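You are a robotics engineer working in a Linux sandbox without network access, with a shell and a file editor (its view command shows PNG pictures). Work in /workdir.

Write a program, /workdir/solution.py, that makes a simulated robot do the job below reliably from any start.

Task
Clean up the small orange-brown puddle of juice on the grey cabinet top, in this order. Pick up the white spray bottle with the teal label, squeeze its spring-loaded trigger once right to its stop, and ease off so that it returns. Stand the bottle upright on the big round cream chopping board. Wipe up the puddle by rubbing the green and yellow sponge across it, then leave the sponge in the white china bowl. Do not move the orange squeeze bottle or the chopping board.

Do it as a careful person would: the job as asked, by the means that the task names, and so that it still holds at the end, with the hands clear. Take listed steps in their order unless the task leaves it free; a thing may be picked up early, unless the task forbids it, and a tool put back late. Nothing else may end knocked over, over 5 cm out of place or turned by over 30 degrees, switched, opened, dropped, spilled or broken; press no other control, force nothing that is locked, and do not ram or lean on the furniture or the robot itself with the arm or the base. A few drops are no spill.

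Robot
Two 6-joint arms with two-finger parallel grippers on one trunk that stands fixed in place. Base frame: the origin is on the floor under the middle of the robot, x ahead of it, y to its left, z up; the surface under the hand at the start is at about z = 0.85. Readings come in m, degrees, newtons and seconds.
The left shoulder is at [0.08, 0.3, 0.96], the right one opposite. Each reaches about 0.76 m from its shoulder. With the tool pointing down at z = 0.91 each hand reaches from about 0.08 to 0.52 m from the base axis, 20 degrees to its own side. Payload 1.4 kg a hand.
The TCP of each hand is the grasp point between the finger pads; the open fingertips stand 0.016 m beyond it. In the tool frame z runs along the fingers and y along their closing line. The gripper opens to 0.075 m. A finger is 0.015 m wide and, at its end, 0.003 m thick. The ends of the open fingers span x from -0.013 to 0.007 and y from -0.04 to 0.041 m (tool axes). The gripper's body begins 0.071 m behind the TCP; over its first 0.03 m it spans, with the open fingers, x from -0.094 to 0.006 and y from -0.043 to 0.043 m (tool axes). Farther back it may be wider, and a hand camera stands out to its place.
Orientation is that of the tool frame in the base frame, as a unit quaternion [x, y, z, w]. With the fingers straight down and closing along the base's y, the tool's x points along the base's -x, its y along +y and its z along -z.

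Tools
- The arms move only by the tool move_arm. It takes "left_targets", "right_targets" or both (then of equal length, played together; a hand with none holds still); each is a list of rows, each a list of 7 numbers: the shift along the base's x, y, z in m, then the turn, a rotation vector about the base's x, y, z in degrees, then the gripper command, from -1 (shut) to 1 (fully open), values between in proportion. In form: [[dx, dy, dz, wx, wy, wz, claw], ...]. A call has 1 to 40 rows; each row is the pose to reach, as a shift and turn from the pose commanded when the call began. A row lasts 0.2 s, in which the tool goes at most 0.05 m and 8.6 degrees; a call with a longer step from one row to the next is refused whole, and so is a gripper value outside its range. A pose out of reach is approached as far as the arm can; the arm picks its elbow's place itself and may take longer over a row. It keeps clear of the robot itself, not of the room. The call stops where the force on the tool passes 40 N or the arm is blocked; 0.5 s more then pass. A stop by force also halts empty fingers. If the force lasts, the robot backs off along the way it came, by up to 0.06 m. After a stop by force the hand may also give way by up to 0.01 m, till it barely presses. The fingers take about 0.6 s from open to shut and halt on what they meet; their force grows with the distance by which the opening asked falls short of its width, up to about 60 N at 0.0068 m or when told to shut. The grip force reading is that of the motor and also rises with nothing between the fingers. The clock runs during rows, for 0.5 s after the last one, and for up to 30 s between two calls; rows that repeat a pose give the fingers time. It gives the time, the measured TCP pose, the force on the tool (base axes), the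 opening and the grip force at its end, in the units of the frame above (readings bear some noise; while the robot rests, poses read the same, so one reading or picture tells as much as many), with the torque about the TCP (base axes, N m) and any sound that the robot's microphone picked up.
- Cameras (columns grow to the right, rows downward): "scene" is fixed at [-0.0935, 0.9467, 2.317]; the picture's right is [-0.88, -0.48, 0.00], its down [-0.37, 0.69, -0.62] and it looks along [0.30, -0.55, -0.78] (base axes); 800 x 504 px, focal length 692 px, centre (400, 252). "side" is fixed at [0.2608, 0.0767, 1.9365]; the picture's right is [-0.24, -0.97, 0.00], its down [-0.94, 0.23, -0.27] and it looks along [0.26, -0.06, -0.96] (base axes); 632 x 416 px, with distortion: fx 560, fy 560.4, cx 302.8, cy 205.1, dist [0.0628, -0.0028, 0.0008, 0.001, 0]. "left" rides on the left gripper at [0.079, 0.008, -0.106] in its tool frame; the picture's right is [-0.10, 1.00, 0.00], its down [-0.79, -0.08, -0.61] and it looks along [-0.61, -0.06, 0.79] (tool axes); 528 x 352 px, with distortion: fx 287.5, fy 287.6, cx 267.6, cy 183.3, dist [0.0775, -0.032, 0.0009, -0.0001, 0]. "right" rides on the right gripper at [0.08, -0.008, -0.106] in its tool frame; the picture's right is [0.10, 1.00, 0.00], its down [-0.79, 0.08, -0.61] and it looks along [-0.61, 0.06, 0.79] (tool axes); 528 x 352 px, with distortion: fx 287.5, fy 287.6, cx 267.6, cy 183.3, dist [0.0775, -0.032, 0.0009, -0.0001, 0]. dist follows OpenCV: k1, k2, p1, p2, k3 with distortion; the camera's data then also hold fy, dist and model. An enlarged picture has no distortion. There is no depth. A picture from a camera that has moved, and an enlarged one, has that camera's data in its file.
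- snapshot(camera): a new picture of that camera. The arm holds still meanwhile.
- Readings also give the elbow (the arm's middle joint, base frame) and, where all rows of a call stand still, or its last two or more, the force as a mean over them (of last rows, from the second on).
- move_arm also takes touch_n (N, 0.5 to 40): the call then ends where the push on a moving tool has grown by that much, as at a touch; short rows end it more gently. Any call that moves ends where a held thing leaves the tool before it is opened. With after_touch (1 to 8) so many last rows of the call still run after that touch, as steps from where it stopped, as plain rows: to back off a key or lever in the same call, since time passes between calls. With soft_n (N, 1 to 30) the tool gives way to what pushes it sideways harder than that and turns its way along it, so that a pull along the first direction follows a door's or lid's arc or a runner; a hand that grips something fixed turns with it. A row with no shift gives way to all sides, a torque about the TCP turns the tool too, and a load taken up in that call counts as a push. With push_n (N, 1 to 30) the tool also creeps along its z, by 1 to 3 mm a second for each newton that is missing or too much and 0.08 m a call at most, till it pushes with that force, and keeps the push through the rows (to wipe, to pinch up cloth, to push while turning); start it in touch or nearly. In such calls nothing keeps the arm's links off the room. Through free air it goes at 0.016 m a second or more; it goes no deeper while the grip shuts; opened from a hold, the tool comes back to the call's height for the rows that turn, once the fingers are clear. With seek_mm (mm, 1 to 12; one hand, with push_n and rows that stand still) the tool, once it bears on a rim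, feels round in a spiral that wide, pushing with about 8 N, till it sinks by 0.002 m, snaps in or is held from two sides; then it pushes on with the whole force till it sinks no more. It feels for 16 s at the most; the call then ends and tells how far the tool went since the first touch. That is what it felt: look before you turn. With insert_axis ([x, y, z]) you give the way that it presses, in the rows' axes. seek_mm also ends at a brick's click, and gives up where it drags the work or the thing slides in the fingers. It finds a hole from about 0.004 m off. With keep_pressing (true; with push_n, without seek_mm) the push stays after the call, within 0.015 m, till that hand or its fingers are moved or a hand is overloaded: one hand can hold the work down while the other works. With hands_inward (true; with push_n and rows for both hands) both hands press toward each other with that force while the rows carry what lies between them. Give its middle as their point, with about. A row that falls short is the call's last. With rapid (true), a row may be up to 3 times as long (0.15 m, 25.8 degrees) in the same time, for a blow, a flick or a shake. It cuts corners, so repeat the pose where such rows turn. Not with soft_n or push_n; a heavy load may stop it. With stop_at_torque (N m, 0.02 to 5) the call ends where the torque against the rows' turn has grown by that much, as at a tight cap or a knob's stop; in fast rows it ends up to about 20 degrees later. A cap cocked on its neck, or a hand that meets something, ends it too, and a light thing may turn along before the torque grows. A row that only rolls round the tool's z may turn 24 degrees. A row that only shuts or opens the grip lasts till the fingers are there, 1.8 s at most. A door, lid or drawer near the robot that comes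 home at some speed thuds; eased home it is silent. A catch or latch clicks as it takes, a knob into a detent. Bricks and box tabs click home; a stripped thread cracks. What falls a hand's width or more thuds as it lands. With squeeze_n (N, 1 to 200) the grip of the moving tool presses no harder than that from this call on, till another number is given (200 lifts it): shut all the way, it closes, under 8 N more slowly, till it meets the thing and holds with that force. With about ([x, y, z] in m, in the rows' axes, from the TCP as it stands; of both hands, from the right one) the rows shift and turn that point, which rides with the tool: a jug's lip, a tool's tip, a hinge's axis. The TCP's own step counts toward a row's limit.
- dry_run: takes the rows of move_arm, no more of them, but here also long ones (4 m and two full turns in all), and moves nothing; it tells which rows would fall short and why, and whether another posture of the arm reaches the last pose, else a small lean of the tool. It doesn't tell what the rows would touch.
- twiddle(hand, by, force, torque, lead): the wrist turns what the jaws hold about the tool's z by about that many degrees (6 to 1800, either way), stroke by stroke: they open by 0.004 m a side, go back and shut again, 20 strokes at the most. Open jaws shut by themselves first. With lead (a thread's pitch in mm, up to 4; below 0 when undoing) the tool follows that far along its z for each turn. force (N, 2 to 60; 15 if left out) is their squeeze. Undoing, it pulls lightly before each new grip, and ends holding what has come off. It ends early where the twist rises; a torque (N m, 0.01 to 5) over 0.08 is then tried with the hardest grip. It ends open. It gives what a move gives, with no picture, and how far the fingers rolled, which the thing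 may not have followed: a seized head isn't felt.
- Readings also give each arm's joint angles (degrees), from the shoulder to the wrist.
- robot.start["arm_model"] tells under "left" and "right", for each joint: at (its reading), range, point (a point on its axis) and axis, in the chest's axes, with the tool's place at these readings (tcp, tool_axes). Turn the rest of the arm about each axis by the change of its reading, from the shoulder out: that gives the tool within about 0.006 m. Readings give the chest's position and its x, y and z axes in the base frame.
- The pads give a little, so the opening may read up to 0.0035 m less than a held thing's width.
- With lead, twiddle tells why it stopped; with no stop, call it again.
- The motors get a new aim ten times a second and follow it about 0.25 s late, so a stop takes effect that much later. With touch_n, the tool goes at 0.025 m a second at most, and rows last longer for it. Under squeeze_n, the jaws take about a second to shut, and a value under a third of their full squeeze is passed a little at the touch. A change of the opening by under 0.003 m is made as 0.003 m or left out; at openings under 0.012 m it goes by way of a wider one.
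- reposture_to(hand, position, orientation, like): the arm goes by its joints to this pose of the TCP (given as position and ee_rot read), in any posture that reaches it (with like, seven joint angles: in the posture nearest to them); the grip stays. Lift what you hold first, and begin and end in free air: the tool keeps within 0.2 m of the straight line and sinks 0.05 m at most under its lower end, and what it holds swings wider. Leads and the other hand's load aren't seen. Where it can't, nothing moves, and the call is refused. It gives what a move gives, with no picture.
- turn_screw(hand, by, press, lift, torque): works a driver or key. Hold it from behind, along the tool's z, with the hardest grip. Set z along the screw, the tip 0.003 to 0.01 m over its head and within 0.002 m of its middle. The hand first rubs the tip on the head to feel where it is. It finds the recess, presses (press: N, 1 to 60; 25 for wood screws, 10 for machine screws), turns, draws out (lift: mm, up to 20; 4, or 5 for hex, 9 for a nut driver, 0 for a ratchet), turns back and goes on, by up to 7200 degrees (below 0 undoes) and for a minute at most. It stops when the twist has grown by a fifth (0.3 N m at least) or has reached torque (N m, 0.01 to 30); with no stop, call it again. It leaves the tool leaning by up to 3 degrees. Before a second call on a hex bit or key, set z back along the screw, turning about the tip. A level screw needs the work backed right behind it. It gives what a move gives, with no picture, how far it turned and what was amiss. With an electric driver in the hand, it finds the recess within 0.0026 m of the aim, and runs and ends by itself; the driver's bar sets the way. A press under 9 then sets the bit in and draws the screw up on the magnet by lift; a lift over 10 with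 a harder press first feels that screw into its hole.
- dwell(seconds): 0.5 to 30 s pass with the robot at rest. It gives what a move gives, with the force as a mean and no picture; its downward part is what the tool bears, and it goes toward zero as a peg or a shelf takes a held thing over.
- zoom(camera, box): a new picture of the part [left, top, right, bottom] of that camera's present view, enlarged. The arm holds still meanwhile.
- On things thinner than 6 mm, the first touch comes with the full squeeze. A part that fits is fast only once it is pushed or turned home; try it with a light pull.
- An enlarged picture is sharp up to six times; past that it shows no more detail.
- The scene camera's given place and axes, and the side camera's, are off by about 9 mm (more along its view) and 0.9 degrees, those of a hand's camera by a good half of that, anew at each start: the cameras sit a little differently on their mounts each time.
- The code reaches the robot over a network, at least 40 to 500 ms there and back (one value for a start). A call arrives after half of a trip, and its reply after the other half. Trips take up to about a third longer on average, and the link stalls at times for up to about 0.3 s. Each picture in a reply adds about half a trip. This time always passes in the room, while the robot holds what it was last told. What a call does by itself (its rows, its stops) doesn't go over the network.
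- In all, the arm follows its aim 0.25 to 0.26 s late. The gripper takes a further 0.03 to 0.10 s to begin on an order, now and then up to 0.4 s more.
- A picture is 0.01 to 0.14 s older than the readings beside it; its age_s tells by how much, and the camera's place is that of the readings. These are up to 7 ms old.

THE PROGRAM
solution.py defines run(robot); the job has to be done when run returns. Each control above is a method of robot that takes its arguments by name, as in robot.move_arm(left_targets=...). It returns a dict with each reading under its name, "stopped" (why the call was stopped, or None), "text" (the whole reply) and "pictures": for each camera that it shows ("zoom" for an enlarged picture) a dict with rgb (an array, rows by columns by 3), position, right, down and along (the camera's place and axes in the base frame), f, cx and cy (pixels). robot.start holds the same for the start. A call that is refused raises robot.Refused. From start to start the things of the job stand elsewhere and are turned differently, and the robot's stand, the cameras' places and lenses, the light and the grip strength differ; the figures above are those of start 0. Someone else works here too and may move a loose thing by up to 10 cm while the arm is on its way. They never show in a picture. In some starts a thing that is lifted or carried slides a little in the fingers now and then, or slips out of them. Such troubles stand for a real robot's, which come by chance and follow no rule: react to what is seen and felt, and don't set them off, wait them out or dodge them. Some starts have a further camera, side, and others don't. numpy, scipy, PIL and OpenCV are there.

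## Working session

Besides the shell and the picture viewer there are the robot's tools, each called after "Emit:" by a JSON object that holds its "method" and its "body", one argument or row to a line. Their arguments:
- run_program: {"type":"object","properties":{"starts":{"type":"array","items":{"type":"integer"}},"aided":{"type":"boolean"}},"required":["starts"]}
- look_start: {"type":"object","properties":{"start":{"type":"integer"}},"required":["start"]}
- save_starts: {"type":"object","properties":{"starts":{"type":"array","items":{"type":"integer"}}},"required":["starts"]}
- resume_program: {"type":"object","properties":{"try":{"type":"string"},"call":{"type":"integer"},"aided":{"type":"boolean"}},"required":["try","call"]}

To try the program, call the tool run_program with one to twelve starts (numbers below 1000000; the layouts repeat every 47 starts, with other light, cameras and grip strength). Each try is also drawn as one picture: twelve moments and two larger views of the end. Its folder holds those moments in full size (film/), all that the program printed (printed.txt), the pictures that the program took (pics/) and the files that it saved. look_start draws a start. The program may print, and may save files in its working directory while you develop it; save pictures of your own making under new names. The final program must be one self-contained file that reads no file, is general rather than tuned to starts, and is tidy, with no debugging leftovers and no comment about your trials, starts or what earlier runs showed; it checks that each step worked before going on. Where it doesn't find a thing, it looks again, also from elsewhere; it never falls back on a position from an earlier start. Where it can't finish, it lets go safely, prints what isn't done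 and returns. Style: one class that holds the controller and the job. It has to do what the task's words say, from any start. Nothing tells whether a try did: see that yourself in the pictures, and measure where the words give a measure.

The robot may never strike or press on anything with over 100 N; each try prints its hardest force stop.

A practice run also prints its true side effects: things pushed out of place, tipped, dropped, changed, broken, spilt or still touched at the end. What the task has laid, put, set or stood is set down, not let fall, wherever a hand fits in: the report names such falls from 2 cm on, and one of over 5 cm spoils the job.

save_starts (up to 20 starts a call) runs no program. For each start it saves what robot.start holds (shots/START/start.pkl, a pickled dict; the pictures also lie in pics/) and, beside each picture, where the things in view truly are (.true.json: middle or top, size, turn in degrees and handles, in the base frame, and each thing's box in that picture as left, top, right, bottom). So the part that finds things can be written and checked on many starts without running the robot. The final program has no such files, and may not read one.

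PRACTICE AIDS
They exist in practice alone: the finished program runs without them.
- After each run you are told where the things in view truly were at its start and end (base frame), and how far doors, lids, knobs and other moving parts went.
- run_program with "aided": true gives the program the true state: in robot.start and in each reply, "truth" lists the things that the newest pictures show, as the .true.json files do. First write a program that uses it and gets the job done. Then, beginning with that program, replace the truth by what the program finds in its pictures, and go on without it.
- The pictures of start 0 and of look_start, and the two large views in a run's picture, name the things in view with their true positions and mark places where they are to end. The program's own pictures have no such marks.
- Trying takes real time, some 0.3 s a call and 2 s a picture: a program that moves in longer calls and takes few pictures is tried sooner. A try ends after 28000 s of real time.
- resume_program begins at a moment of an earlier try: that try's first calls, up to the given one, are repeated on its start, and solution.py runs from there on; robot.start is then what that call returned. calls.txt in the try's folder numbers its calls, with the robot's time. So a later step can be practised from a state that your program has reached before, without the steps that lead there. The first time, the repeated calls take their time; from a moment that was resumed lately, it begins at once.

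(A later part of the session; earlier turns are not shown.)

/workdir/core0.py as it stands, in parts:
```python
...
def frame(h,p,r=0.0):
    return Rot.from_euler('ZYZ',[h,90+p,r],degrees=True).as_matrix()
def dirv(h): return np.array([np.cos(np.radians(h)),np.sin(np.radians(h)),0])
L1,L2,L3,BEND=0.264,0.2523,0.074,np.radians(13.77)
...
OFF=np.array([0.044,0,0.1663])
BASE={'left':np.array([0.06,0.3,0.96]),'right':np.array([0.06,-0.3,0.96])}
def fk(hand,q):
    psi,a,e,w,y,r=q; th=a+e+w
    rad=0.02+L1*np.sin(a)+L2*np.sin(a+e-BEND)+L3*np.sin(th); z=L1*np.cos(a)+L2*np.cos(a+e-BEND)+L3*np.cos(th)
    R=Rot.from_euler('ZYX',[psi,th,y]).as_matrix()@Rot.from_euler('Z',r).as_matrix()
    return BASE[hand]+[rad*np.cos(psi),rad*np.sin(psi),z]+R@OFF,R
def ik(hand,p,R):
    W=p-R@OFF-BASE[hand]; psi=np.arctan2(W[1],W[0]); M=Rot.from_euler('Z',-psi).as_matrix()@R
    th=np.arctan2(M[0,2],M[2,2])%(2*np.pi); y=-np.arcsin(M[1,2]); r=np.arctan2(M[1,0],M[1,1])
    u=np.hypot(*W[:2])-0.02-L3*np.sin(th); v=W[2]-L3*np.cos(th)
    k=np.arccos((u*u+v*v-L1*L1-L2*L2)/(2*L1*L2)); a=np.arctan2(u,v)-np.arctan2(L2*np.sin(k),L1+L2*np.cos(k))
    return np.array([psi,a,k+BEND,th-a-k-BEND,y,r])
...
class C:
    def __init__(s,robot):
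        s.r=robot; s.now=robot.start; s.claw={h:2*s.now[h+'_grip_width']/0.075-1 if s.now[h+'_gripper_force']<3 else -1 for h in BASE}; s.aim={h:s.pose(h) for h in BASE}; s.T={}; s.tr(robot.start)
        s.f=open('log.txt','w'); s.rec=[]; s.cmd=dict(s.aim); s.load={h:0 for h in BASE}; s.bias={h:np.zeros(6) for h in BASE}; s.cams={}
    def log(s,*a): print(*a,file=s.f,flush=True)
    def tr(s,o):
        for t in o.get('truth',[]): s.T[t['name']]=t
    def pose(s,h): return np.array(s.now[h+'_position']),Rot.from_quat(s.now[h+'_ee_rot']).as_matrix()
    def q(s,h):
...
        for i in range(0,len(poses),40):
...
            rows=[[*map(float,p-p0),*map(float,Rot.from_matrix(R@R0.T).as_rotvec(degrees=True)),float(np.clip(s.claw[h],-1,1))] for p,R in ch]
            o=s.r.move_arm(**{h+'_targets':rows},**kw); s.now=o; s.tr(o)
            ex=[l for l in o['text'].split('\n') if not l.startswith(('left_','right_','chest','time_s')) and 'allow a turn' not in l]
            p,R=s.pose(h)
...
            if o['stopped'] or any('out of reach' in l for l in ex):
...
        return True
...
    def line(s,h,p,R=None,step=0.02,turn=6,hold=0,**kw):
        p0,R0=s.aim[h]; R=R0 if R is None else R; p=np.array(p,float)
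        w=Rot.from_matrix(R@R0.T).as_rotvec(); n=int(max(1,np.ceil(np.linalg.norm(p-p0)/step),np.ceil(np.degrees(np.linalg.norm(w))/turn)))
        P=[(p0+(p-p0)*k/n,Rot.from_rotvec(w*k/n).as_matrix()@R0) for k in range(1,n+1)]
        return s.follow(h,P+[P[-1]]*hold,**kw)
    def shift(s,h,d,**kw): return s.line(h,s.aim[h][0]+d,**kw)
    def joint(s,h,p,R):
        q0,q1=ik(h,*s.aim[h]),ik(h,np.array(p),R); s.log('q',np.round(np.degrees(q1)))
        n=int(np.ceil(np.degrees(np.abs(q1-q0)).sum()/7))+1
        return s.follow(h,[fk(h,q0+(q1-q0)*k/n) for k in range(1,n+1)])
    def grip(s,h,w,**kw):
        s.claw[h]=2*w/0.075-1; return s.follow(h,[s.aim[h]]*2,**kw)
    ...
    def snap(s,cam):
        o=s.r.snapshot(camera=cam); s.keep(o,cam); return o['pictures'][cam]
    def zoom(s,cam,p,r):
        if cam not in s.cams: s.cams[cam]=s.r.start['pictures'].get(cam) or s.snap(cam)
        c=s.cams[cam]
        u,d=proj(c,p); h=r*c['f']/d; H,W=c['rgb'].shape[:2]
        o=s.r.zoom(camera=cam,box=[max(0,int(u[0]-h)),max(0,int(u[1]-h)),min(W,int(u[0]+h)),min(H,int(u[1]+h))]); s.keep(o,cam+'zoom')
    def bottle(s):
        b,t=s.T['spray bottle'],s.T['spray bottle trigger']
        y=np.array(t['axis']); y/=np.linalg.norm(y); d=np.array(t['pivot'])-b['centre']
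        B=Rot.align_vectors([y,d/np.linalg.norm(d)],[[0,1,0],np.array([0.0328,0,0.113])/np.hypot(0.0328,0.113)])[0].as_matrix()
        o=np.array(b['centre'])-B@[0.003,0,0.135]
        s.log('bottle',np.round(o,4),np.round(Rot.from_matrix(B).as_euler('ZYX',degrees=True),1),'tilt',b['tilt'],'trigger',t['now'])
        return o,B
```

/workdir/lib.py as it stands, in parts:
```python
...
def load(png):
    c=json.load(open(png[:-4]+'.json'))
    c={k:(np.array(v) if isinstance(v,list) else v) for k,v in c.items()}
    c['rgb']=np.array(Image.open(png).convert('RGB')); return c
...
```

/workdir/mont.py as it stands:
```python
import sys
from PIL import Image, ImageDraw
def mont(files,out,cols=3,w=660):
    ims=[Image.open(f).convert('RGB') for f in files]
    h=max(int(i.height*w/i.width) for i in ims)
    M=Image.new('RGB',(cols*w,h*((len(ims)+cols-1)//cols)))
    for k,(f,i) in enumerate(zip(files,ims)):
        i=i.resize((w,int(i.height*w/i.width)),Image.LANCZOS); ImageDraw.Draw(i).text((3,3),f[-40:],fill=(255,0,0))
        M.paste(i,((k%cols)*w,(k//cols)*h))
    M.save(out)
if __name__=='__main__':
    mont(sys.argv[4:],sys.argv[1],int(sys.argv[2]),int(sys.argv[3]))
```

View /workdir/v/a.png

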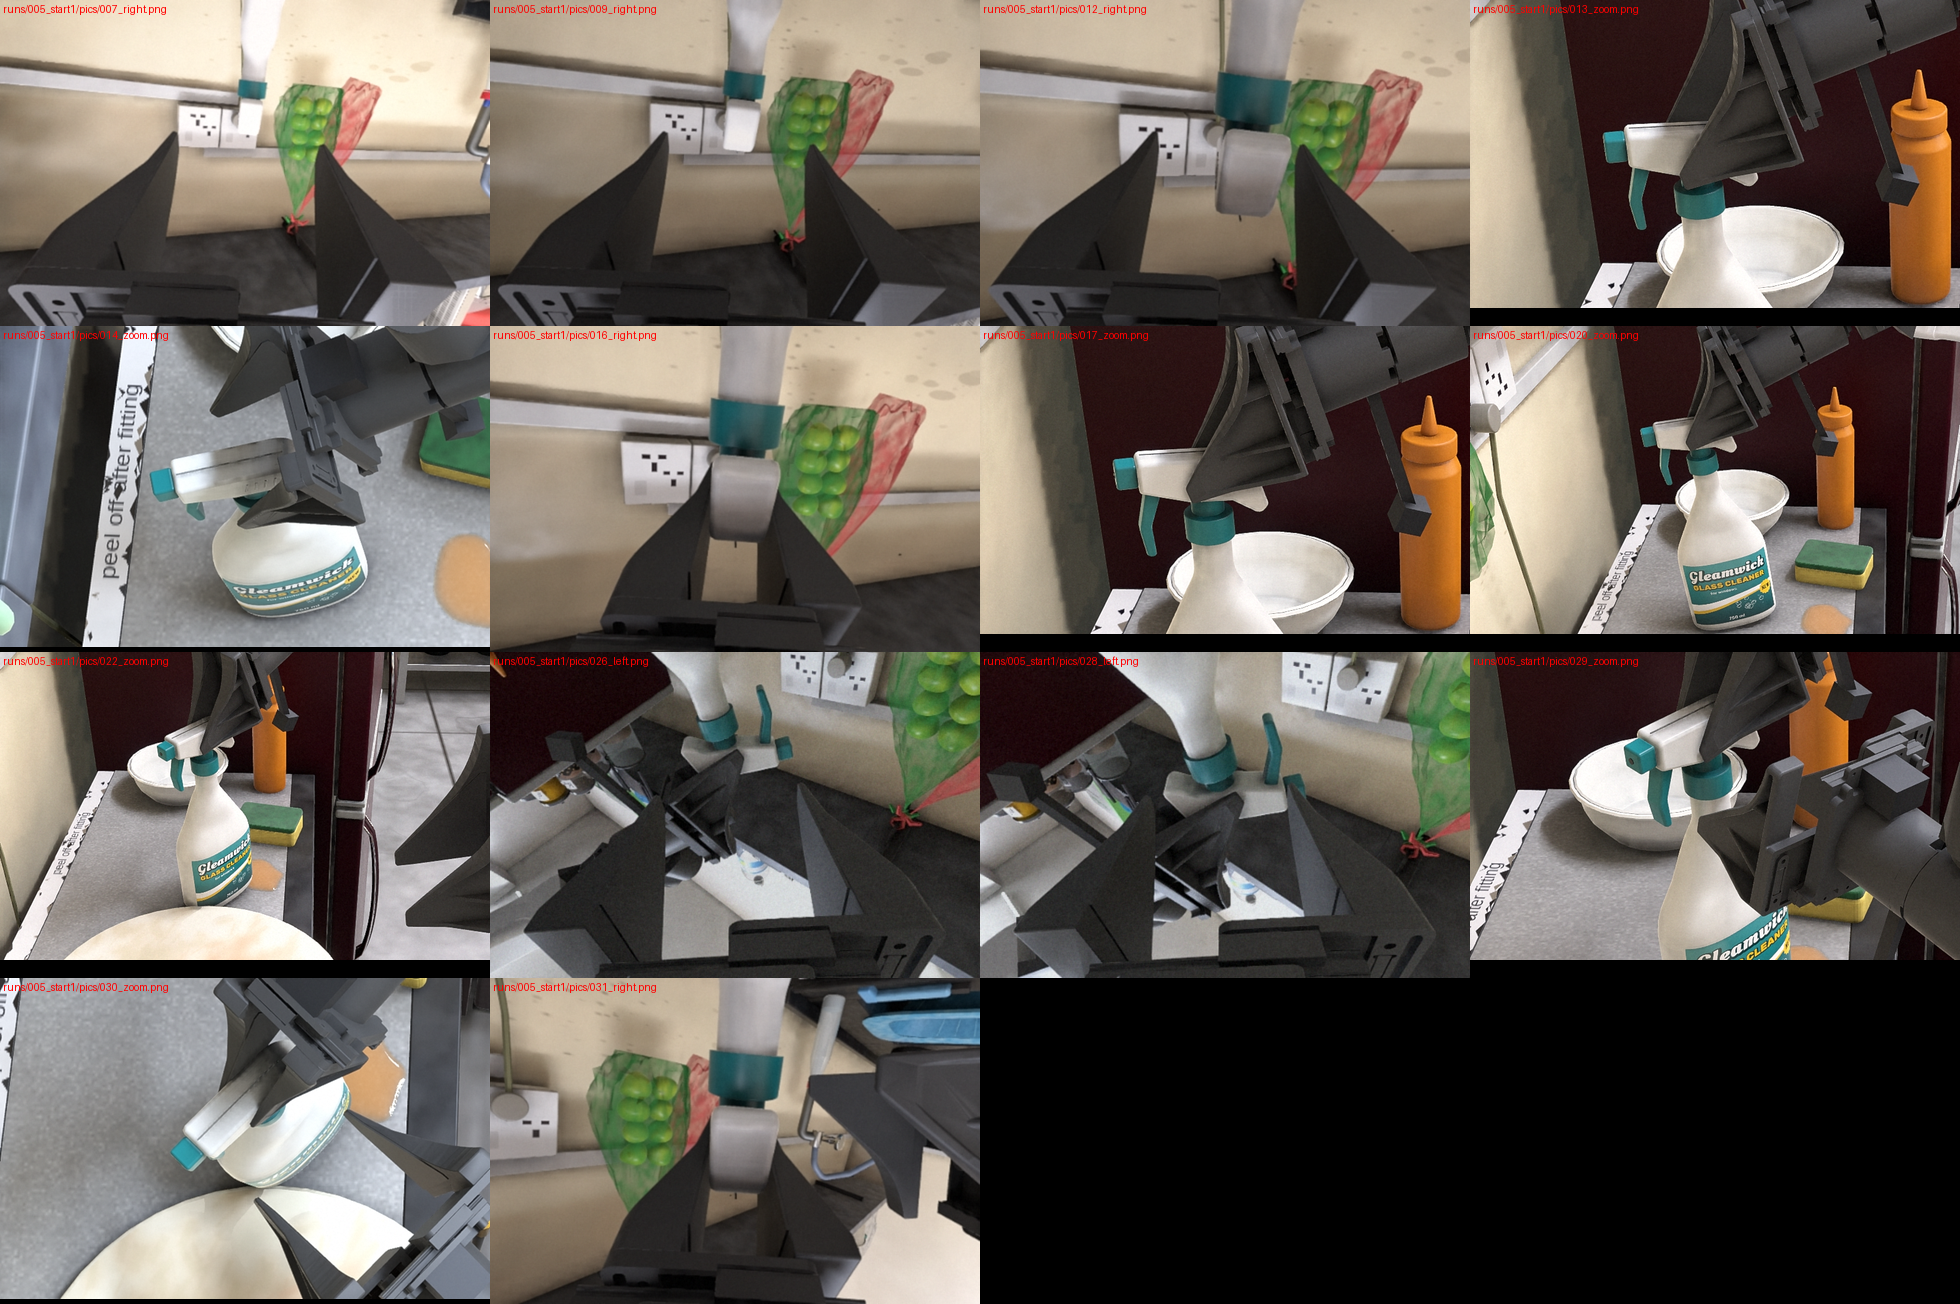

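```bash
cd /workdir; python3 - <<'E'
s=open('core0.py').read()
a=s.index("    def follow"); b=s.index("    def line")
s=s[:a]+'''    def q(s,h):
        j=np.radians(s.now[h+'_joint angles']); k=1 if h=='right' else -1
        return np.array([k*j[0],j[1],j[3],j[4],k*(j[5]-np.pi/2),k*j[6]])
    def comp(s,h,p,R,load):
        q=ik(h,p,R); J=np.array([(fk(h,q+d)[0]-fk(h,q-d)[0])/2e-4 for d in np.eye(6)*1e-4])
        return fk(h,q+J[:,2]*load/K+s.bias[h])
    def follow(s,h,poses,load=None,**kw):
        l0=s.load[h]; l1=l0 if load is None else load; s.load[h]=l1
        cm=[s.comp(h,p,R,l0+(l1-l0)*(k+1)/len(poses)) for k,(p,R) in enumerate(poses)]
        for i in range(0,len(poses),40):
            p0,R0=s.cmd[h]; ch=cm[i:i+40]; goal=poses[i:i+40][-1]
            rows=[[*map(float,p-p0),*map(float,Rot.from_matrix(R@R0.T).as_rotvec(degrees=True)),float(np.clip(s.claw[h],-1,1))] for p,R in ch]
            o=s.r.move_arm(**{h+'_targets':rows},**kw); s.now=o; s.tr(o)
            ex=[l for l in o['text'].split('\\n') if not l.startswith(('left_','right_','chest','time_s')) and 'allow a turn' not in l]
            p,R=s.pose(h)
            s.log(o['time_s'],h[0],p,'err',np.round((p-goal[0])*1000,1),'dq',np.round(np.degrees(ik(h,*ch[-1])-s.q(h)),1),'F',o[h+'_ft_force'],'w',o[h+'_grip_width'],o[h+'_gripper_force'],o['stopped'] or '',ex or '')
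            if o['stopped'] or any('out of reach' in l for l in ex):
                s.aim[h]=s.cmd[h]=s.pose(h); return False
            s.aim[h]=goal; s.cmd[h]=ch[-1]
        return True
    def settle(s,h,g=1):
        s.bias[h]+=g*(ik(h,*s.aim[h])-s.q(h)); s.follow(h,[s.aim[h]]*2)
'''+s[b:]
s=s.replace("s.rec=[];","s.rec=[]; s.cmd=dict(s.aim); s.load={h:0 for h in BASE}; s.bias={h:np.zeros(6) for h in BASE};")
s=s.replace("OFF=","K=np.array([80,80,80,10,10,10.]); np.set_printoptions(suppress=True,linewidth=200)\nOFF=")
open('core0.py','w').write(s)
E
cat > exp.py <<'E'
def run(robot):
    c=C(robot); o,B=c.bottle(); h=np.degrees(np.arctan2(B[1,0],B[0,0]))
    for k in BASE: c.log(np.degrees(ik(k,*c.pose(k))-c.q(k)), fk(k,c.q(k))[0]-c.pose(k)[0])
    c.shift('left',[-0.05,0,0.05]); c.joint('left',[0.42,0.3,1.15],frame(0,10))
    c.shift('right',[-0.05,0.03,0.05])
    R=frame(h,15); g=o+[0,0,0.253]
    c.joint('right',g-0.1*dirv(h),R); c.snap('right')
    c.line('right',g,R,step=0.01); c.settle('right'); c.settle('right'); c.snap('right')
    for k in BASE: c.log(np.degrees(ik(k,*c.pose(k))-c.q(k)), fk(k,c.q(k))[0]-c.pose(k)[0])
    c.grip('right',0); c.snap('right'); c.bottle(); c.bias['right']*=0
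    c.follow('right',[c.aim['right']]*6,load=4); c.bottle()
    c.shift('right',[0,0,0.05],step=0.01,load=5); c.bottle()
    c.settle('right'); c.bottle(); c.settle('right'); c.zoom('scene',g-[0,0,0.05],0.17); c.bottle()
    c.line('right',[0.58,0.0,g[2]+0.07],frame(55,15),step=0.012,turn=3); c.bottle();  c.settle('right'); c.zoom('scene',[0.58,0,1.05],0.17); o,B=c.bottle()
    h=np.degrees(np.arctan2(B[1,0],B[0,0])); t=o+B@[0.014,0.005,0.207]; R=B@frame(-90,-10)
    c.joint('left',t-0.12*R[:,2],R); c.snap('left')
    c.line('left',t-0.05*R[:,2],R); c.settle('left');c.settle('left'); c.snap('left'); c.zoom('scene',t,0.1); c.zoom('side',t,0.1); c.snap('right'); c.bottle()
    c.line('left',t,R,step=0.005); c.settle('left'); c.snap('left'); c.zoom('scene',t,0.1); c.zoom('side',t,0.1); c.snap('right'); c.bottle()
    for w in (0.064,0.058,0.054,0.05,0.046,0.042):
        c.grip('left',w); c.bottle()
    c.snap('left'); c.zoom('scene',t,0.1); c.snap('right')
    c.grip('left',0.075); c.bottle(); c.snap('left')
E
cat core0.py exp.py > solution.py
```

```text
(no output)
```

Emit:
{"method": "run_program", "body": {
  "starts": [1],
  "aided": true
}}

```text
start 1: the program ran to its end; ended at 69 s after 45 calls; force stops 0; side effects: corner spray is still touched; corner spray trigger is still touched; bench sponge was laid on the spill, not wiped over it; picture: runs/006_start1/film.png
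truly, at the start (base frame, m): spray bottle middle [0.698, -0.126, 0.985], turned -163.0 degrees; spray bottle trigger middle [0.734, -0.116, 1.075], turned to -0.0 degrees (shut 0.0, open 20.0); chopping board middle [0.62, 0.137, 0.858], turned -179.0 degrees; sponge middle [0.555, -0.243, 0.866]; china bowl middle [0.71, -0.367, 0.878], turned -3.0 degrees; chilli squeeze bottle middle [0.561, -0.388, 0.955], turned 110.0 degrees; cabinet drawer middle [0.599, 0.183, 0.688], slid to 0.0 (shut 0.0, open 0.26); freezer door middle [0.387, -0.715, 1.005], turned to 0.0 degrees (shut 0.0, open 110.0); tall cabinet door middle [0.494, -0.221, 0.466], turned to 0.0 degrees (shut 0.0, open 88.0)
truly, at the end (base frame, m): spray bottle middle [0.595, -0.004, 1.051], turned -124.0 degrees; spray bottle trigger middle [0.613, 0.028, 1.141], turned to -0.0 degrees (shut 0.0, open 20.0); chopping board middle [0.62, 0.137, 0.858], turned -179.0 degrees; sponge middle [0.555, -0.243, 0.866]; china bowl middle [0.71, -0.367, 0.878], turned -3.0 degrees; chilli squeeze bottle middle [0.561, -0.388, 0.955], turned 110.0 degrees; carrier bag middle [0.896, 0.08, 1.236], turned -90.0 degrees; pill box middle [0.728, -0.016, 1.475], turned -90.0 degrees; bag clip middle [0.711, -0.1, 1.473], turned -90.0 degrees; mug middle [0.725, 0.046, 1.503], turned 145.0 degrees; carrier bag middle [0.906, 0.153, 1.229], turned -77.0 degrees; small grater middle [0.75, -0.053, 1.5], turned -80.0 degrees; crumpled bag middle [0.786, -0.104, 1.507], turned -90.0 degrees; plastic bottle middle [0.724, 0.178, 1.54], turned -90.0 degrees; lemon juice bottle middle [0.737, 0.12, 1.586], turned -65.0 degrees; salt shaker middle [0.725, 0.274, 1.482], turned -90.0 degrees
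truly, parts that move: spray bottle trigger turns from 0 (shut) to 20 (open) degrees: -0 at the start, -0 to -0 on the way, -0 at the end; cabinet drawer slides from 0 (shut) to 260 (open) mm: 0 at the start, 0 to 0 on the way, 0 at the end; freezer door turns from 0 (shut) to 110 (open) degrees: 0 at the start, 0 to 0 on the way, 0 at the end; tall cabinet door turns from 0 (shut) to 88 (open) degrees: 0 at the start, 0 to 0 on the way, 0 at the end; sink tap knob turns from 0 (shut) to 120 (open) degrees: 0 at the start, 0 to 0 on the way, 0 at the end
```

```bash
cd /workdir; d=$(ls -d runs/* | tail -1); cat $d/log.txt | cut -c1-260; python3 mont.py v/a.png 4 490 $(ls $d/pics/*.png | grep -v /000 | tail -n +5 | head -16)
```

```text
bottle [ 0.6946 -0.1267  0.85  ] [16.8  0.2  0.1] tilt 0 trigger -0.0
[-0.0267007  -0.10552326  0.15104264 -0.00373206 -0.04574822  0.08685957] [ 0.00066398 -0.00003975 -0.00005975]
[-0.00359263 -0.04484763  0.0796322   0.03537427  0.05667238  0.12414298] [0.00052153 0.00009399 0.00000171]
1.6 l [0.3476 0.3028 0.9349] err [ 2.3 -0.1 -1.7] dq [ 0.  -0.5  0.2  0.4  0.1  0. ] F [6.1, 0.5, 1.5] w 0.075 0.0  
q [  0. -31. 124.   7.  -0.   0.]
6.6 l [0.4201 0.3006 1.1504] err [0.1 0.6 0.4] dq [-0.1 -0.2  0.6 -0.8  0.   0. ] F [4.0, 2.7, 3.4] w 0.075 0.1  
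8.4 r [ 0.3504 -0.2672  0.9326] err [ 2.4 -0.4 -2. ] dq [ 0.2 -0.6  0.3  0.3  0.2  0.4] F [4.2, -0.7, 0.1] w 0.075 0.1  
q [14. 14. 91. -1. -2. -1.]
12.3 r [ 0.5966 -0.1579  1.0948] err [-2.2 -2.4 -8.2] dq [ 0.2 -0.  -0.4 -1.  -0.1 -0.2] F [1.0, -0.5, -0.7] w 0.075 0.3  
16.0 r [ 0.6927 -0.1282  1.1086] err [-1.9 -1.5  5.6] dq [ 0.1  1.  -0.9  0.7  0.3 -0.1] F [-10.8, -2.7, -4.5] w 0.075 0.0  
17.3 r [ 0.6946 -0.1269  1.1013] err [ 0.  -0.2 -1.7] dq [ 0.3  1.  -1.3  1.   0.7 -0.2] F [-7.2, -2.0, -2.0] w 0.075 0.0  
18.7 r [ 0.6953 -0.1262  1.1026] err [ 0.7  0.5 -0.4] dq [ 0.2  0.7 -0.9  0.8  0.4 -0.3] F [-6.2, -1.8, -3.7] w 0.075 0.1  
[-0.01597391  0.01908999 -0.06758893  0.09880351 -0.17709999 -0.01782648] [ 0.00004421 -0.0004     -0.00005421]
[ 0.05870274 -0.00130869 -0.08053182  0.09372781  0.13526387 -0.02466907] [ 0.0001508  -0.00023243 -0.00031005]
21.2 r [ 0.694  -0.1224  1.1029] err [-0.6  4.3 -0.1] dq [-0.1  0.7 -0.6  0.4  0.6 -0.7] F [-5.1, -1.0, 0.3] w 0.0239 50.0  
bottle [ 0.6955 -0.1294  0.85  ] [18.   0.2 -1. ] tilt 1 trigger -0.0
24.1 r [ 0.6943 -0.1242  1.1056] err [-0.3  2.5  2.6] dq [-0.2 -2.  -0.9 -5.2  0.1 -0.6] F [-2.6, -0.2, -2.4] w 0.0239 49.5  
bottle [ 0.6955 -0.1294  0.85  ] [18.   0.2 -1. ] tilt 1 trigger -0.0
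26.2 r [ 0.6914 -0.1256  1.1335] err [ -3.2   1.1 -19.5] dq [-0.1 -2.3 -3.4 -7.8  0.2 -0.4] F [-12.8, -2.5, -14.0] w 0.0239 49.9  
bottle [ 0.6781 -0.1364  0.8775] [18.   3.5 -1.3] tilt 4 trigger -0.0
27.6 r [ 0.6929 -0.1265  1.1427] err [ -1.7   0.2 -10.3] dq [-0.1 -2.3 -4.2 -8.6  0.  -0.5] F [-6.2, -1.6, -11.2] w 0.0239 49.9  
bottle [ 0.6867 -0.1352  0.8852] [18.1  1.9 -1.3] tilt 3 trigger -0.0
29.0 r [ 0.6942 -0.126   1.1589] err [-0.4  0.7  5.9] dq [-0.3 -3.2 -1.5 -9.9 -0.1 -0.3] F [3.7, 1.9, -5.2] w 0.0239 50.2  
bottle [ 0.6985 -0.135   0.9011] [18.1 -0.4 -1.9] tilt 2 trigger -0.0
33.7 r [ 0.5894 -0.0035  1.167 ] err [ 9.4 -3.5 -6. ] dq [ 0.2 -3.8 -2.4 -8.4 -1.6 -0.4] F [4.2, 1.9, -3.2] w 0.0239 50.1  
bottle [ 0.5921 -0.009   0.911 ] [54.7  0.3 -0.7] tilt 1 trigger -0.0
35.1 r [0.5838 0.0012 1.1676] err [ 3.8  1.2 -5.4] dq [ 0.3 -5.1 -1.1 -8.9 -1.5 -0.2] F [9.9, 2.5, -3.2] w 0.0239 50.2  
bottle [ 0.588  -0.0056  0.91  ] [56.   0.2 -0.5] tilt 1 trigger -0.0
q [-24.   2. 133. -55.  10.  -2.]
41.1 l [0.4944 0.079  1.0989] err [1.6 2.5 3.8] dq [-0.3  0.4  0.4 -0.5  0.2 -0.1] F [0.4, 1.0, 2.1] w 0.075 0.0  
43.6 l [0.5479 0.0408 1.1098] err [-2.   2.8  2. ] dq [-0.2  0.6 -0.7  0.4 -0.2  0.2] F [-7.9, 4.3, -1.3] w 0.075 0.0  
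44.9 l [0.55   0.0379 1.1072] err [ 0.1 -0.1 -0.6] dq [-0.2  0.5 -0.7  0.6 -0.2  0.4] F [-2.8, 3.0, -1.0] w 0.075 0.1  
46.2 l [0.55   0.0379 1.1074] err [ 0.1 -0.1 -0.4] dq [-0.2  0.3 -0.7  0.9 -0.3  0.7] F [-3.7, 2.4, -0.7] w 0.075 0.0  
bottle [ 0.5865 -0.0068  0.9111] [56.   0.7 -0.6] tilt 1 trigger -0.0
51.9 l [0.589  0.0098 1.1169] err [-1.7 -0.7 -0. ] dq [-0.1  0.7 -1.   0.5 -0.2  0.7] F [-9.7, 3.7, -2.3] w 0.0749 0.0  
53.2 l [0.5909 0.0101 1.1176] err [ 0.2 -0.4  0.7] dq [ 0.   0.8 -0.7  0.2 -0.1  0.3] F [-6.9, 2.7, -0.8] w 0.0749 0.0  
bottle [ 0.601  -0.0167  0.9141] [53.9  0.5 -2.3] tilt 2 trigger -0.0
57.5 l [0.5919 0.0112 1.1184] err [1.2 0.7 1.5] dq [-0.2  0.7 -0.5 -0.1 -0.   0.3] F [-5.4, 2.9, -1.0] w 0.0638 0.0  
bottle [ 0.6014 -0.0155  0.9141] [53.9  0.  -2.2] tilt 2 trigger -0.0
58.9 l [0.5921 0.0113 1.1185] err [1.4 0.8 1.6] dq [-0.1  0.7 -0.5 -0.1  0.3  0.2] F [-5.0, 3.2, -0.8] w 0.0578 0.0  
bottle [ 0.6014 -0.0155  0.9141] [53.9  0.  -2.2] tilt 2 trigger -0.0
60.3 l [0.5923 0.0115 1.1185] err [1.6 1.  1.6] dq [-0.2  0.7 -0.5  0.   0.2  0.2] F [-5.3, 2.7, -0.5] w 0.0541 1.1  
bottle [ 0.6014 -0.0155  0.9141] [53.9  0.  -2.2] tilt 2 trigger -0.0
61.7 l [0.592  0.0103 1.1184] err [ 1.3 -0.2  1.5] dq [ 0.   0.7 -0.5  0.   0.2  0.1] F [-5.6, 2.5, -0.4] w 0.0503 0.7  
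bottle [ 0.6014 -0.0155  0.9141] [53.9  0.  -2.2] tilt 2 trigger -0.0
63.0 l [0.5913 0.0091 1.1186] err [ 0.6 -1.4  1.7] dq [ 0.1  0.7 -0.5  0.1 -0.   0.2] F [-3.8, 2.6, -0.2] w 0.0463 0.1  
bottle [ 0.5961 -0.0075  0.9151] [56.  -0.2 -1.8] tilt 2 trigger -0.0
64.6 l [0.5918 0.0094 1.1182] err [ 1.1 -1.1  1.3] dq [ 0.   0.6 -0.4  0.  -0.1  0.1] F [-4.0, 1.9, -0.4] w 0.0422 0.1  
bottle [ 0.5961 -0.0075  0.9151] [56.  -0.2 -1.8] tilt 2 trigger -0.0
68.1 l [0.5873 0.0019 1.1182] err [-3.4 -8.6  1.3] dq [ 0.5  0.5 -0.4  0.1 -1.3 -0.1] F [-4.1, 0.1, 0.5] w 0.0748 0.1  
bottle [ 0.5977 -0.0089  0.9161] [56.  -0.2 -2.1] tilt 2 trigger -0.0
```

View /workdir/v/a.png

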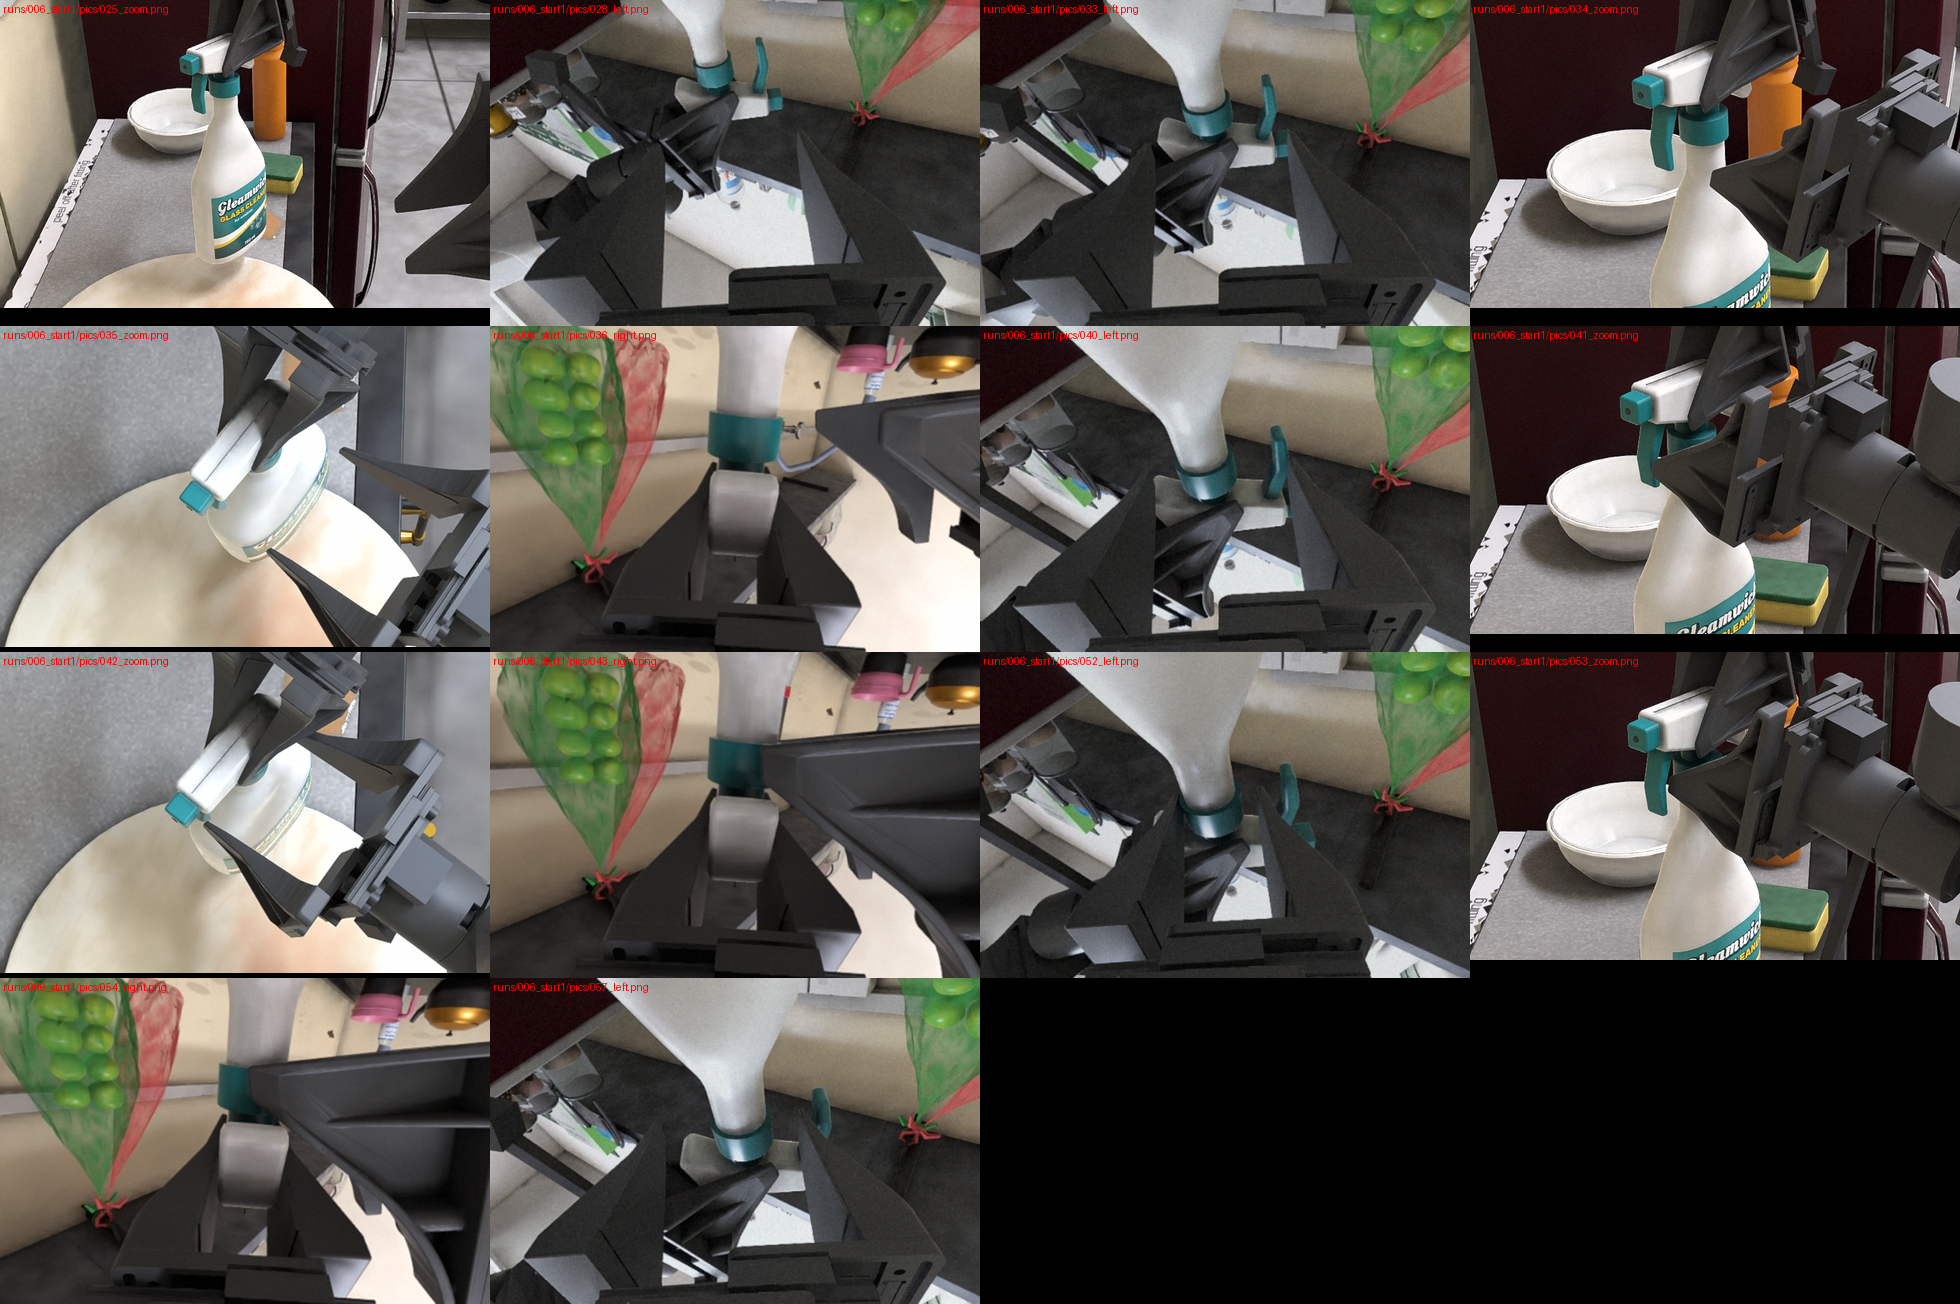

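```bash
cd /workdir; cat runs/006_start1/calls.txt | sed -n 20,32p | tr '\n' ';'; cat > exp.py <<'E'
def run(robot):
    c=C(robot); c.snap('scene'); o,B=c.bottle()
    t=o+B@[0.021,0.003,0.207]; R=B@frame(-90,-10)
    c.line('left',t-0.04*R[:,2],R); c.settle('left'); c.snap('left')
    c.line('left',t,R,step=0.005); c.snap('left'); c.zoom('scene',t,0.1); c.snap('right'); c.bottle()
    for w in (0.064,0.058,0.054,0.05,0.046,0.042,0.038):
        c.grip('left',w); c.bottle()
    c.snap('left'); c.zoom('scene',t,0.1); c.snap('right')
    c.grip('left',0.075); c.bottle(); c.snap('left')
E
cat core0.py exp.py > solution.py
```

```text
20 41.1 s move_arm;21 41.6 s snapshot;22 43.6 s move_arm;23 44.9 s move_arm;24 46.2 s move_arm;25 46.7 s snapshot;26 47.4 s zoom;27 48.0 s zoom;28 48.7 s snapshot;29 51.9 s move_arm;30 53.2 s move_arm;31 53.7 s snapshot;32 54.4 s zoom;
```

Emit:
{"method": "resume_program", "body": {
  "try": "006_start1",
  "call": 24,
  "aided": true
}}

```text
start 1: the program ran to its end; ended at 71 s after 21 calls; force stops 0; side effects: corner spray is still touched; bench sponge was laid on the spill, not wiped over it; picture: runs/007_start1/film.png
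truly, at the start (base frame, m): spray bottle middle [0.698, -0.126, 0.985], turned -163.0 degrees; spray bottle trigger middle [0.734, -0.116, 1.075], turned to -0.0 degrees (shut 0.0, open 20.0); chopping board middle [0.62, 0.137, 0.858], turned -179.0 degrees; sponge middle [0.555, -0.243, 0.866]; china bowl middle [0.71, -0.367, 0.878], turned -3.0 degrees; chilli squeeze bottle middle [0.561, -0.388, 0.955], turned 110.0 degrees; cabinet drawer middle [0.599, 0.183, 0.688], slid to 0.0 (shut 0.0, open 0.26); freezer door middle [0.387, -0.715, 1.005], turned to 0.0 degrees (shut 0.0, open 110.0); tall cabinet door middle [0.494, -0.221, 0.466], turned to 0.0 degrees (shut 0.0, open 88.0)
truly, at the end (base frame, m): spray bottle middle [0.573, -0.012, 1.005], turned -125.0 degrees; spray bottle trigger middle [0.604, 0.021, 1.091], turned to -0.0 degrees (shut 0.0, open 20.0); chopping board middle [0.62, 0.137, 0.858], turned -179.0 degrees; sponge middle [0.555, -0.243, 0.866]; china bowl middle [0.71, -0.367, 0.878], turned -3.0 degrees; chilli squeeze bottle middle [0.561, -0.388, 0.955], turned 110.0 degrees; carrier bag middle [0.896, 0.08, 1.236], turned -90.0 degrees; carrier bag middle [0.906, 0.153, 1.229], turned -77.0 degrees; pill box middle [0.728, -0.016, 1.475], turned -90.0 degrees; bag clip middle [0.711, -0.1, 1.473], turned -90.0 degrees; mug middle [0.725, 0.046, 1.503], turned 145.0 degrees; small grater middle [0.75, -0.053, 1.5], turned -80.0 degrees; cabinet drawer middle [0.599, 0.183, 0.688], slid to 0.0 (shut 0.0, open 0.26); crumpled bag middle [0.786, -0.104, 1.507], turned -90.0 degrees
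truly, parts that move: spray bottle trigger turns from 0 (shut) to 20 (open) degrees: -0 at the start, -0 to 20 on the way, -0 at the end; cabinet drawer slides from 0 (shut) to 260 (open) mm: 0 at the start, 0 to 0 on the way, 0 at the end; freezer door turns from 0 (shut) to 110 (open) degrees: 0 at the start, 0 to 0 on the way, 0 at the end; tall cabinet door turns from 0 (shut) to 88 (open) degrees: 0 at the start, 0 to 0 on the way, 0 at the end; sink tap knob turns from 0 (shut) to 120 (open) degrees: 0 at the start, 0 to 0 on the way, 0 at the end
```

```bash
cd /workdir; d=$(ls -d runs/* | tail -1); cat $d/log.txt | cut -c1-260; python3 mont.py v/a.png 4 490 $(ls $d/pics/*.png | grep -v /000 | tail -n 8)
```

```text
bottle [ 0.5865 -0.0068  0.9111] [56.   0.7 -0.6] tilt 1 trigger -0.0
48.1 l [0.5604 0.0353 1.1114] err [-2.4 -2.4  1. ] dq [ 0.5  0.3 -0.1 -0.2  0.3 -0.5] F [-5.6, 1.7, -1.3] w 0.075 0.0  
49.4 l [0.5642 0.038  1.1085] err [ 1.4  0.3 -1.9] dq [ 0.4  0.   0.1 -0.4  0.2 -0.8] F [-0.6, -0.7, 0.5] w 0.075 0.0  
52.7 l [0.597  0.0196 1.1154] err [ 1.5  3.8 -2.3] dq [ 0.   0.3 -0.1 -0.7 -0.2 -0.7] F [-5.6, 4.5, -1.0] w 0.075 0.1  
bottle [ 0.59   -0.0076  0.911 ] [56.   0.3 -1.1] tilt 1 trigger -0.0
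57.0 l [0.5958 0.0171 1.1158] err [ 0.3  1.3 -1.9] dq [ 0.1  0.3 -0.1 -0.7 -0.6 -0.7] F [-5.2, 3.1, 0.0] w 0.064 0.0  
bottle [ 0.5883 -0.0069  0.9111] [55.9  0.6 -0.9] tilt 1 trigger -0.0
59.0 l [0.593  0.0142 1.0985] err [ -2.5  -1.6 -19.2] dq [ 0.1  0.1 -0.5 -3.3 -1.1  2.3] F [-2.4, 1.1, 0.4] w 0.0578 15.1 stopped in row 2 (left hand): the held thing left the tool; the commanded pose is now the measured one ['heard: click', 'stopped in row 2 
bottle [ 0.576  -0.0112  0.8952] [55.2  2.2  1.2] tilt 3 trigger 11.3
60.6 l [0.5877 0.0104 1.0786] err [ -5.3  -3.8 -19.9] dq [ 0.6  0.1 -0.7 -3.5 -0.6  1.6] F [-2.4, 1.1, -0.2] w 0.0538 25.3 stopped in row 2 (left hand): the held thing left the tool; the commanded pose is now the measured one ['stopped in row 2 (left hand): th
bottle [ 0.5582 -0.0133  0.875 ] [54.7  4.5  4.2] tilt 6 trigger 20.0
62.6 l [0.5879 0.0104 1.0774] err [ 0.2  0.  -1.2] dq [ 0.3  0.2 -0.  -0.2  0.2 -0.3] F [-3.6, 0.2, 0.2] w 0.0538 30.4  
bottle [ 0.5579 -0.0153  0.8741] [54.7  4.9  4. ] tilt 6 trigger 20.0
63.9 l [0.5878 0.0104 1.0772] err [ 0.1  0.  -1.4] dq [ 0.4  0.2 -0.  -0.2  0.2 -0.3] F [-4.1, 0.7, -0.1] w 0.0534 48.8  
bottle [ 0.5579 -0.0153  0.8741] [54.7  4.9  4. ] tilt 6 trigger 20.0
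65.3 l [0.5878 0.0104 1.077 ] err [ 0.1  0.  -1.6] dq [ 0.3  0.2 -0.  -0.2  0.2 -0.3] F [-4.2, -0.5, -0.9] w 0.0534 48.7  
bottle [ 0.5579 -0.0153  0.8741] [54.7  4.9  4. ] tilt 6 trigger 20.0
66.6 l [0.5877 0.0105 1.0769] err [ 0.   0.1 -1.7] dq [ 0.3  0.2 -0.  -0.2  0.2 -0.3] F [-4.7, 0.1, 0.4] w 0.0534 48.8  
bottle [ 0.5577 -0.0156  0.8741] [54.7  5.   4.1] tilt 6 trigger 20.0
70.2 l [0.5916 0.0154 1.0738] err [ 3.9  5.  -4.8] dq [-0.1 -0.1 -0.1 -0.   0.2 -1. ] F [-1.5, 1.2, -1.0] w 0.075 0.0  
bottle [ 0.5564 -0.0195  0.8712] [54.8  5.4  3.9] tilt 7 trigger -0.0
```

View /workdir/v/a.png

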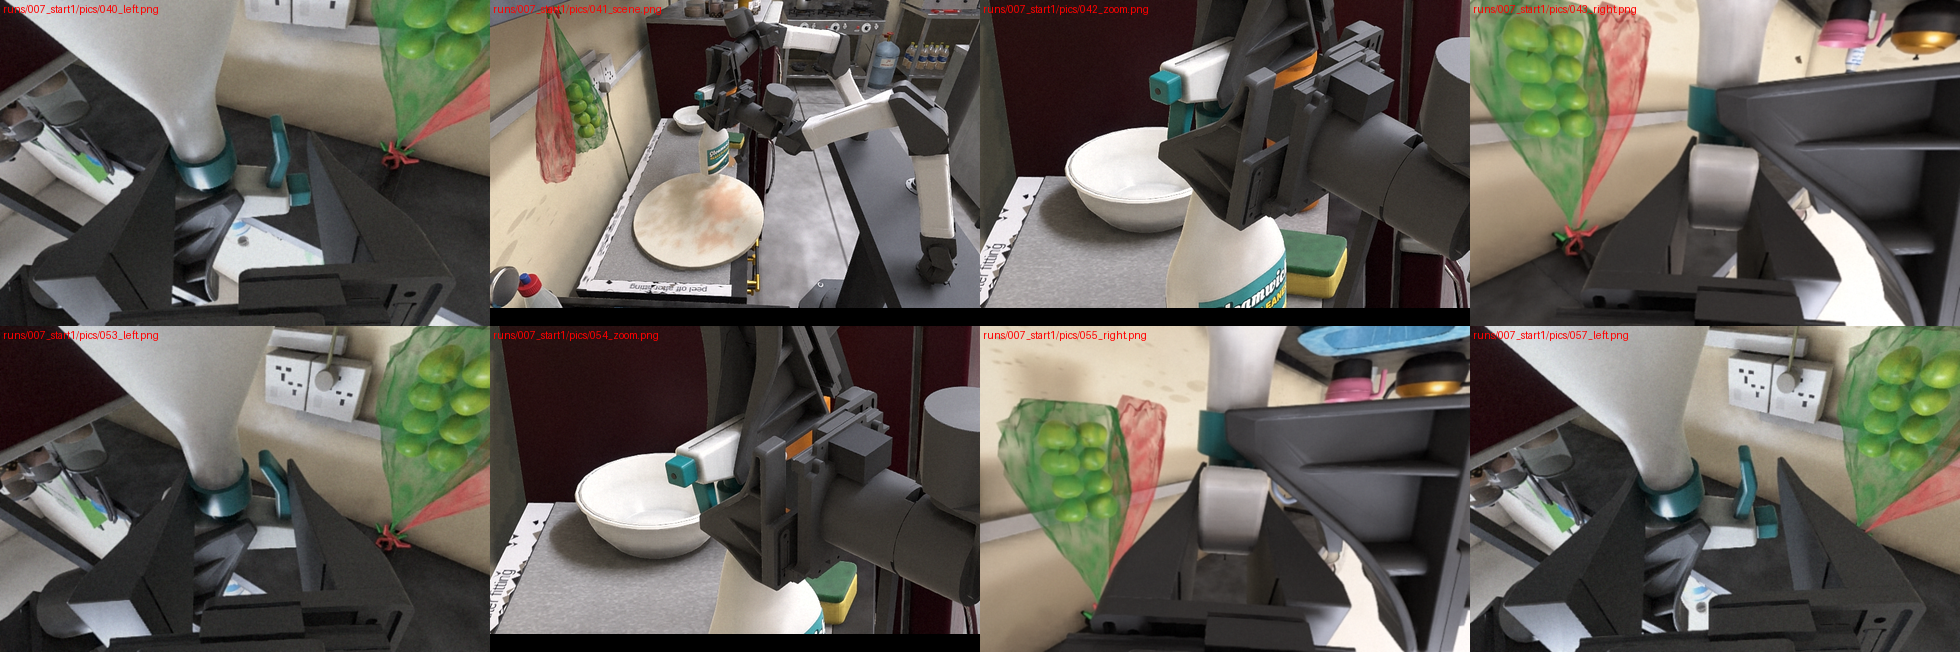

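```bash
cd /workdir; grep stopped runs/007_start1/log.txt | cut -c110-; cat runs/007_start1/calls.txt | sed -n 22,38p | tr '\n' ';'; cat > exp.py <<'E'
def run(robot):
    c=C(robot); c.snap('scene'); o,B=c.bottle()
    def g(rows,**kw):
        o=robot.move_arm(left_targets=[[0,0,0,0,0,0,2*w/0.075-1] for w in rows],**kw); c.tr(o)
        c.log(rows,kw,o['time_s'],o['left_grip_width'],o['left_gripper_force'],o['right_position'],o['stopped'],o.get('heard'),c.T['spray bottle trigger']['now'])
    g([0.064]); g([0.046]); g([0.07]); g([0]); g([0.07]); g([0],squeeze_n=40); g([0.07],squeeze_n=200)
    g([0.062]); g([0.058]); g([0.054]); g([0.05]); g([0.046]); g([0.07]); g([0.046,0.046,0.046]); g([0.07]); g([0.064,0.06,0.056,0.052,0.046]); g([0.075])
E
cat core0.py exp.py > solution.py
```

```text
 0.0578 15.1 stopped in row 2 (left hand): the held thing left the tool; the commanded pose is now the measured one ['heard: click', 'stopped in row 2 (left hand): the held thing left the tool; the commanded pose is now the measured one']
w 0.0538 25.3 stopped in row 2 (left hand): the held thing left the tool; the commanded pose is now the measured one ['stopped in row 2 (left hand): the held thing left the tool; the commanded pose is now the measured one']
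22 43.6 s move_arm;23 44.9 s move_arm;24 46.2 s move_arm;25 46.7 s snapshot;26 48.1 s move_arm;27 49.4 s move_arm;28 49.9 s snapshot;29 52.7 s move_arm;30 53.1 s snapshot;31 53.8 s snapshot;32 54.5 s zoom;33 55.2 s snapshot;34 57.0 s move_arm;35 59.0 s move_arm;36 60.6 s move_arm;37 62.6 s move_arm;38 63.9 s move_arm;
```

Emit:
{"method": "resume_program", "body": {
  "try": "007_start1",
  "call": 29,
  "aided": true
}}

```text
start 1: the program ran to its end; ended at 83 s after 18 calls; force stops 0; side effects: corner spray is still touched; bench sponge was laid on the spill, not wiped over it; picture: runs/008_start1/film.png
truly, at the start (base frame, m): spray bottle middle [0.698, -0.126, 0.985], turned -163.0 degrees; spray bottle trigger middle [0.734, -0.116, 1.075], turned to -0.0 degrees (shut 0.0, open 20.0); chopping board middle [0.62, 0.137, 0.858], turned -179.0 degrees; sponge middle [0.555, -0.243, 0.866]; china bowl middle [0.71, -0.367, 0.878], turned -3.0 degrees; chilli squeeze bottle middle [0.561, -0.388, 0.955], turned 110.0 degrees; cabinet drawer middle [0.599, 0.183, 0.688], slid to 0.0 (shut 0.0, open 0.26); freezer door middle [0.387, -0.715, 1.005], turned to 0.0 degrees (shut 0.0, open 110.0); tall cabinet door middle [0.494, -0.221, 0.466], turned to 0.0 degrees (shut 0.0, open 88.0)
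truly, at the end (base frame, m): spray bottle middle [0.574, -0.01, 1.004], turned -125.0 degrees; spray bottle trigger middle [0.603, 0.021, 1.091], turned to -0.0 degrees (shut 0.0, open 20.0); chopping board middle [0.62, 0.137, 0.858], turned -179.0 degrees; sponge middle [0.555, -0.243, 0.866]; china bowl middle [0.71, -0.367, 0.878], turned -3.0 degrees; chilli squeeze bottle middle [0.561, -0.388, 0.955], turned 110.0 degrees; carrier bag middle [0.896, 0.08, 1.236], turned -90.0 degrees; carrier bag middle [0.906, 0.153, 1.229], turned -77.0 degrees; pill box middle [0.728, -0.016, 1.475], turned -90.0 degrees; bag clip middle [0.711, -0.1, 1.473], turned -90.0 degrees; mug middle [0.725, 0.046, 1.503], turned 145.0 degrees; small grater middle [0.75, -0.053, 1.5], turned -80.0 degrees; cabinet drawer middle [0.599, 0.183, 0.688], slid to 0.0 (shut 0.0, open 0.26); crumpled bag middle [0.786, -0.104, 1.507], turned -90.0 degrees
truly, parts that move: spray bottle trigger turns from 0 (shut) to 20 (open) degrees: -0 at the start, -0 to 20 on the way, -0 at the end; cabinet drawer slides from 0 (shut) to 260 (open) mm: 0 at the start, 0 to 0 on the way, 0 at the end; freezer door turns from 0 (shut) to 110 (open) degrees: 0 at the start, 0 to 0 on the way, 0 at the end; tall cabinet door turns from 0 (shut) to 88 (open) degrees: 0 at the start, 0 to 0 on the way, 0 at the end
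```

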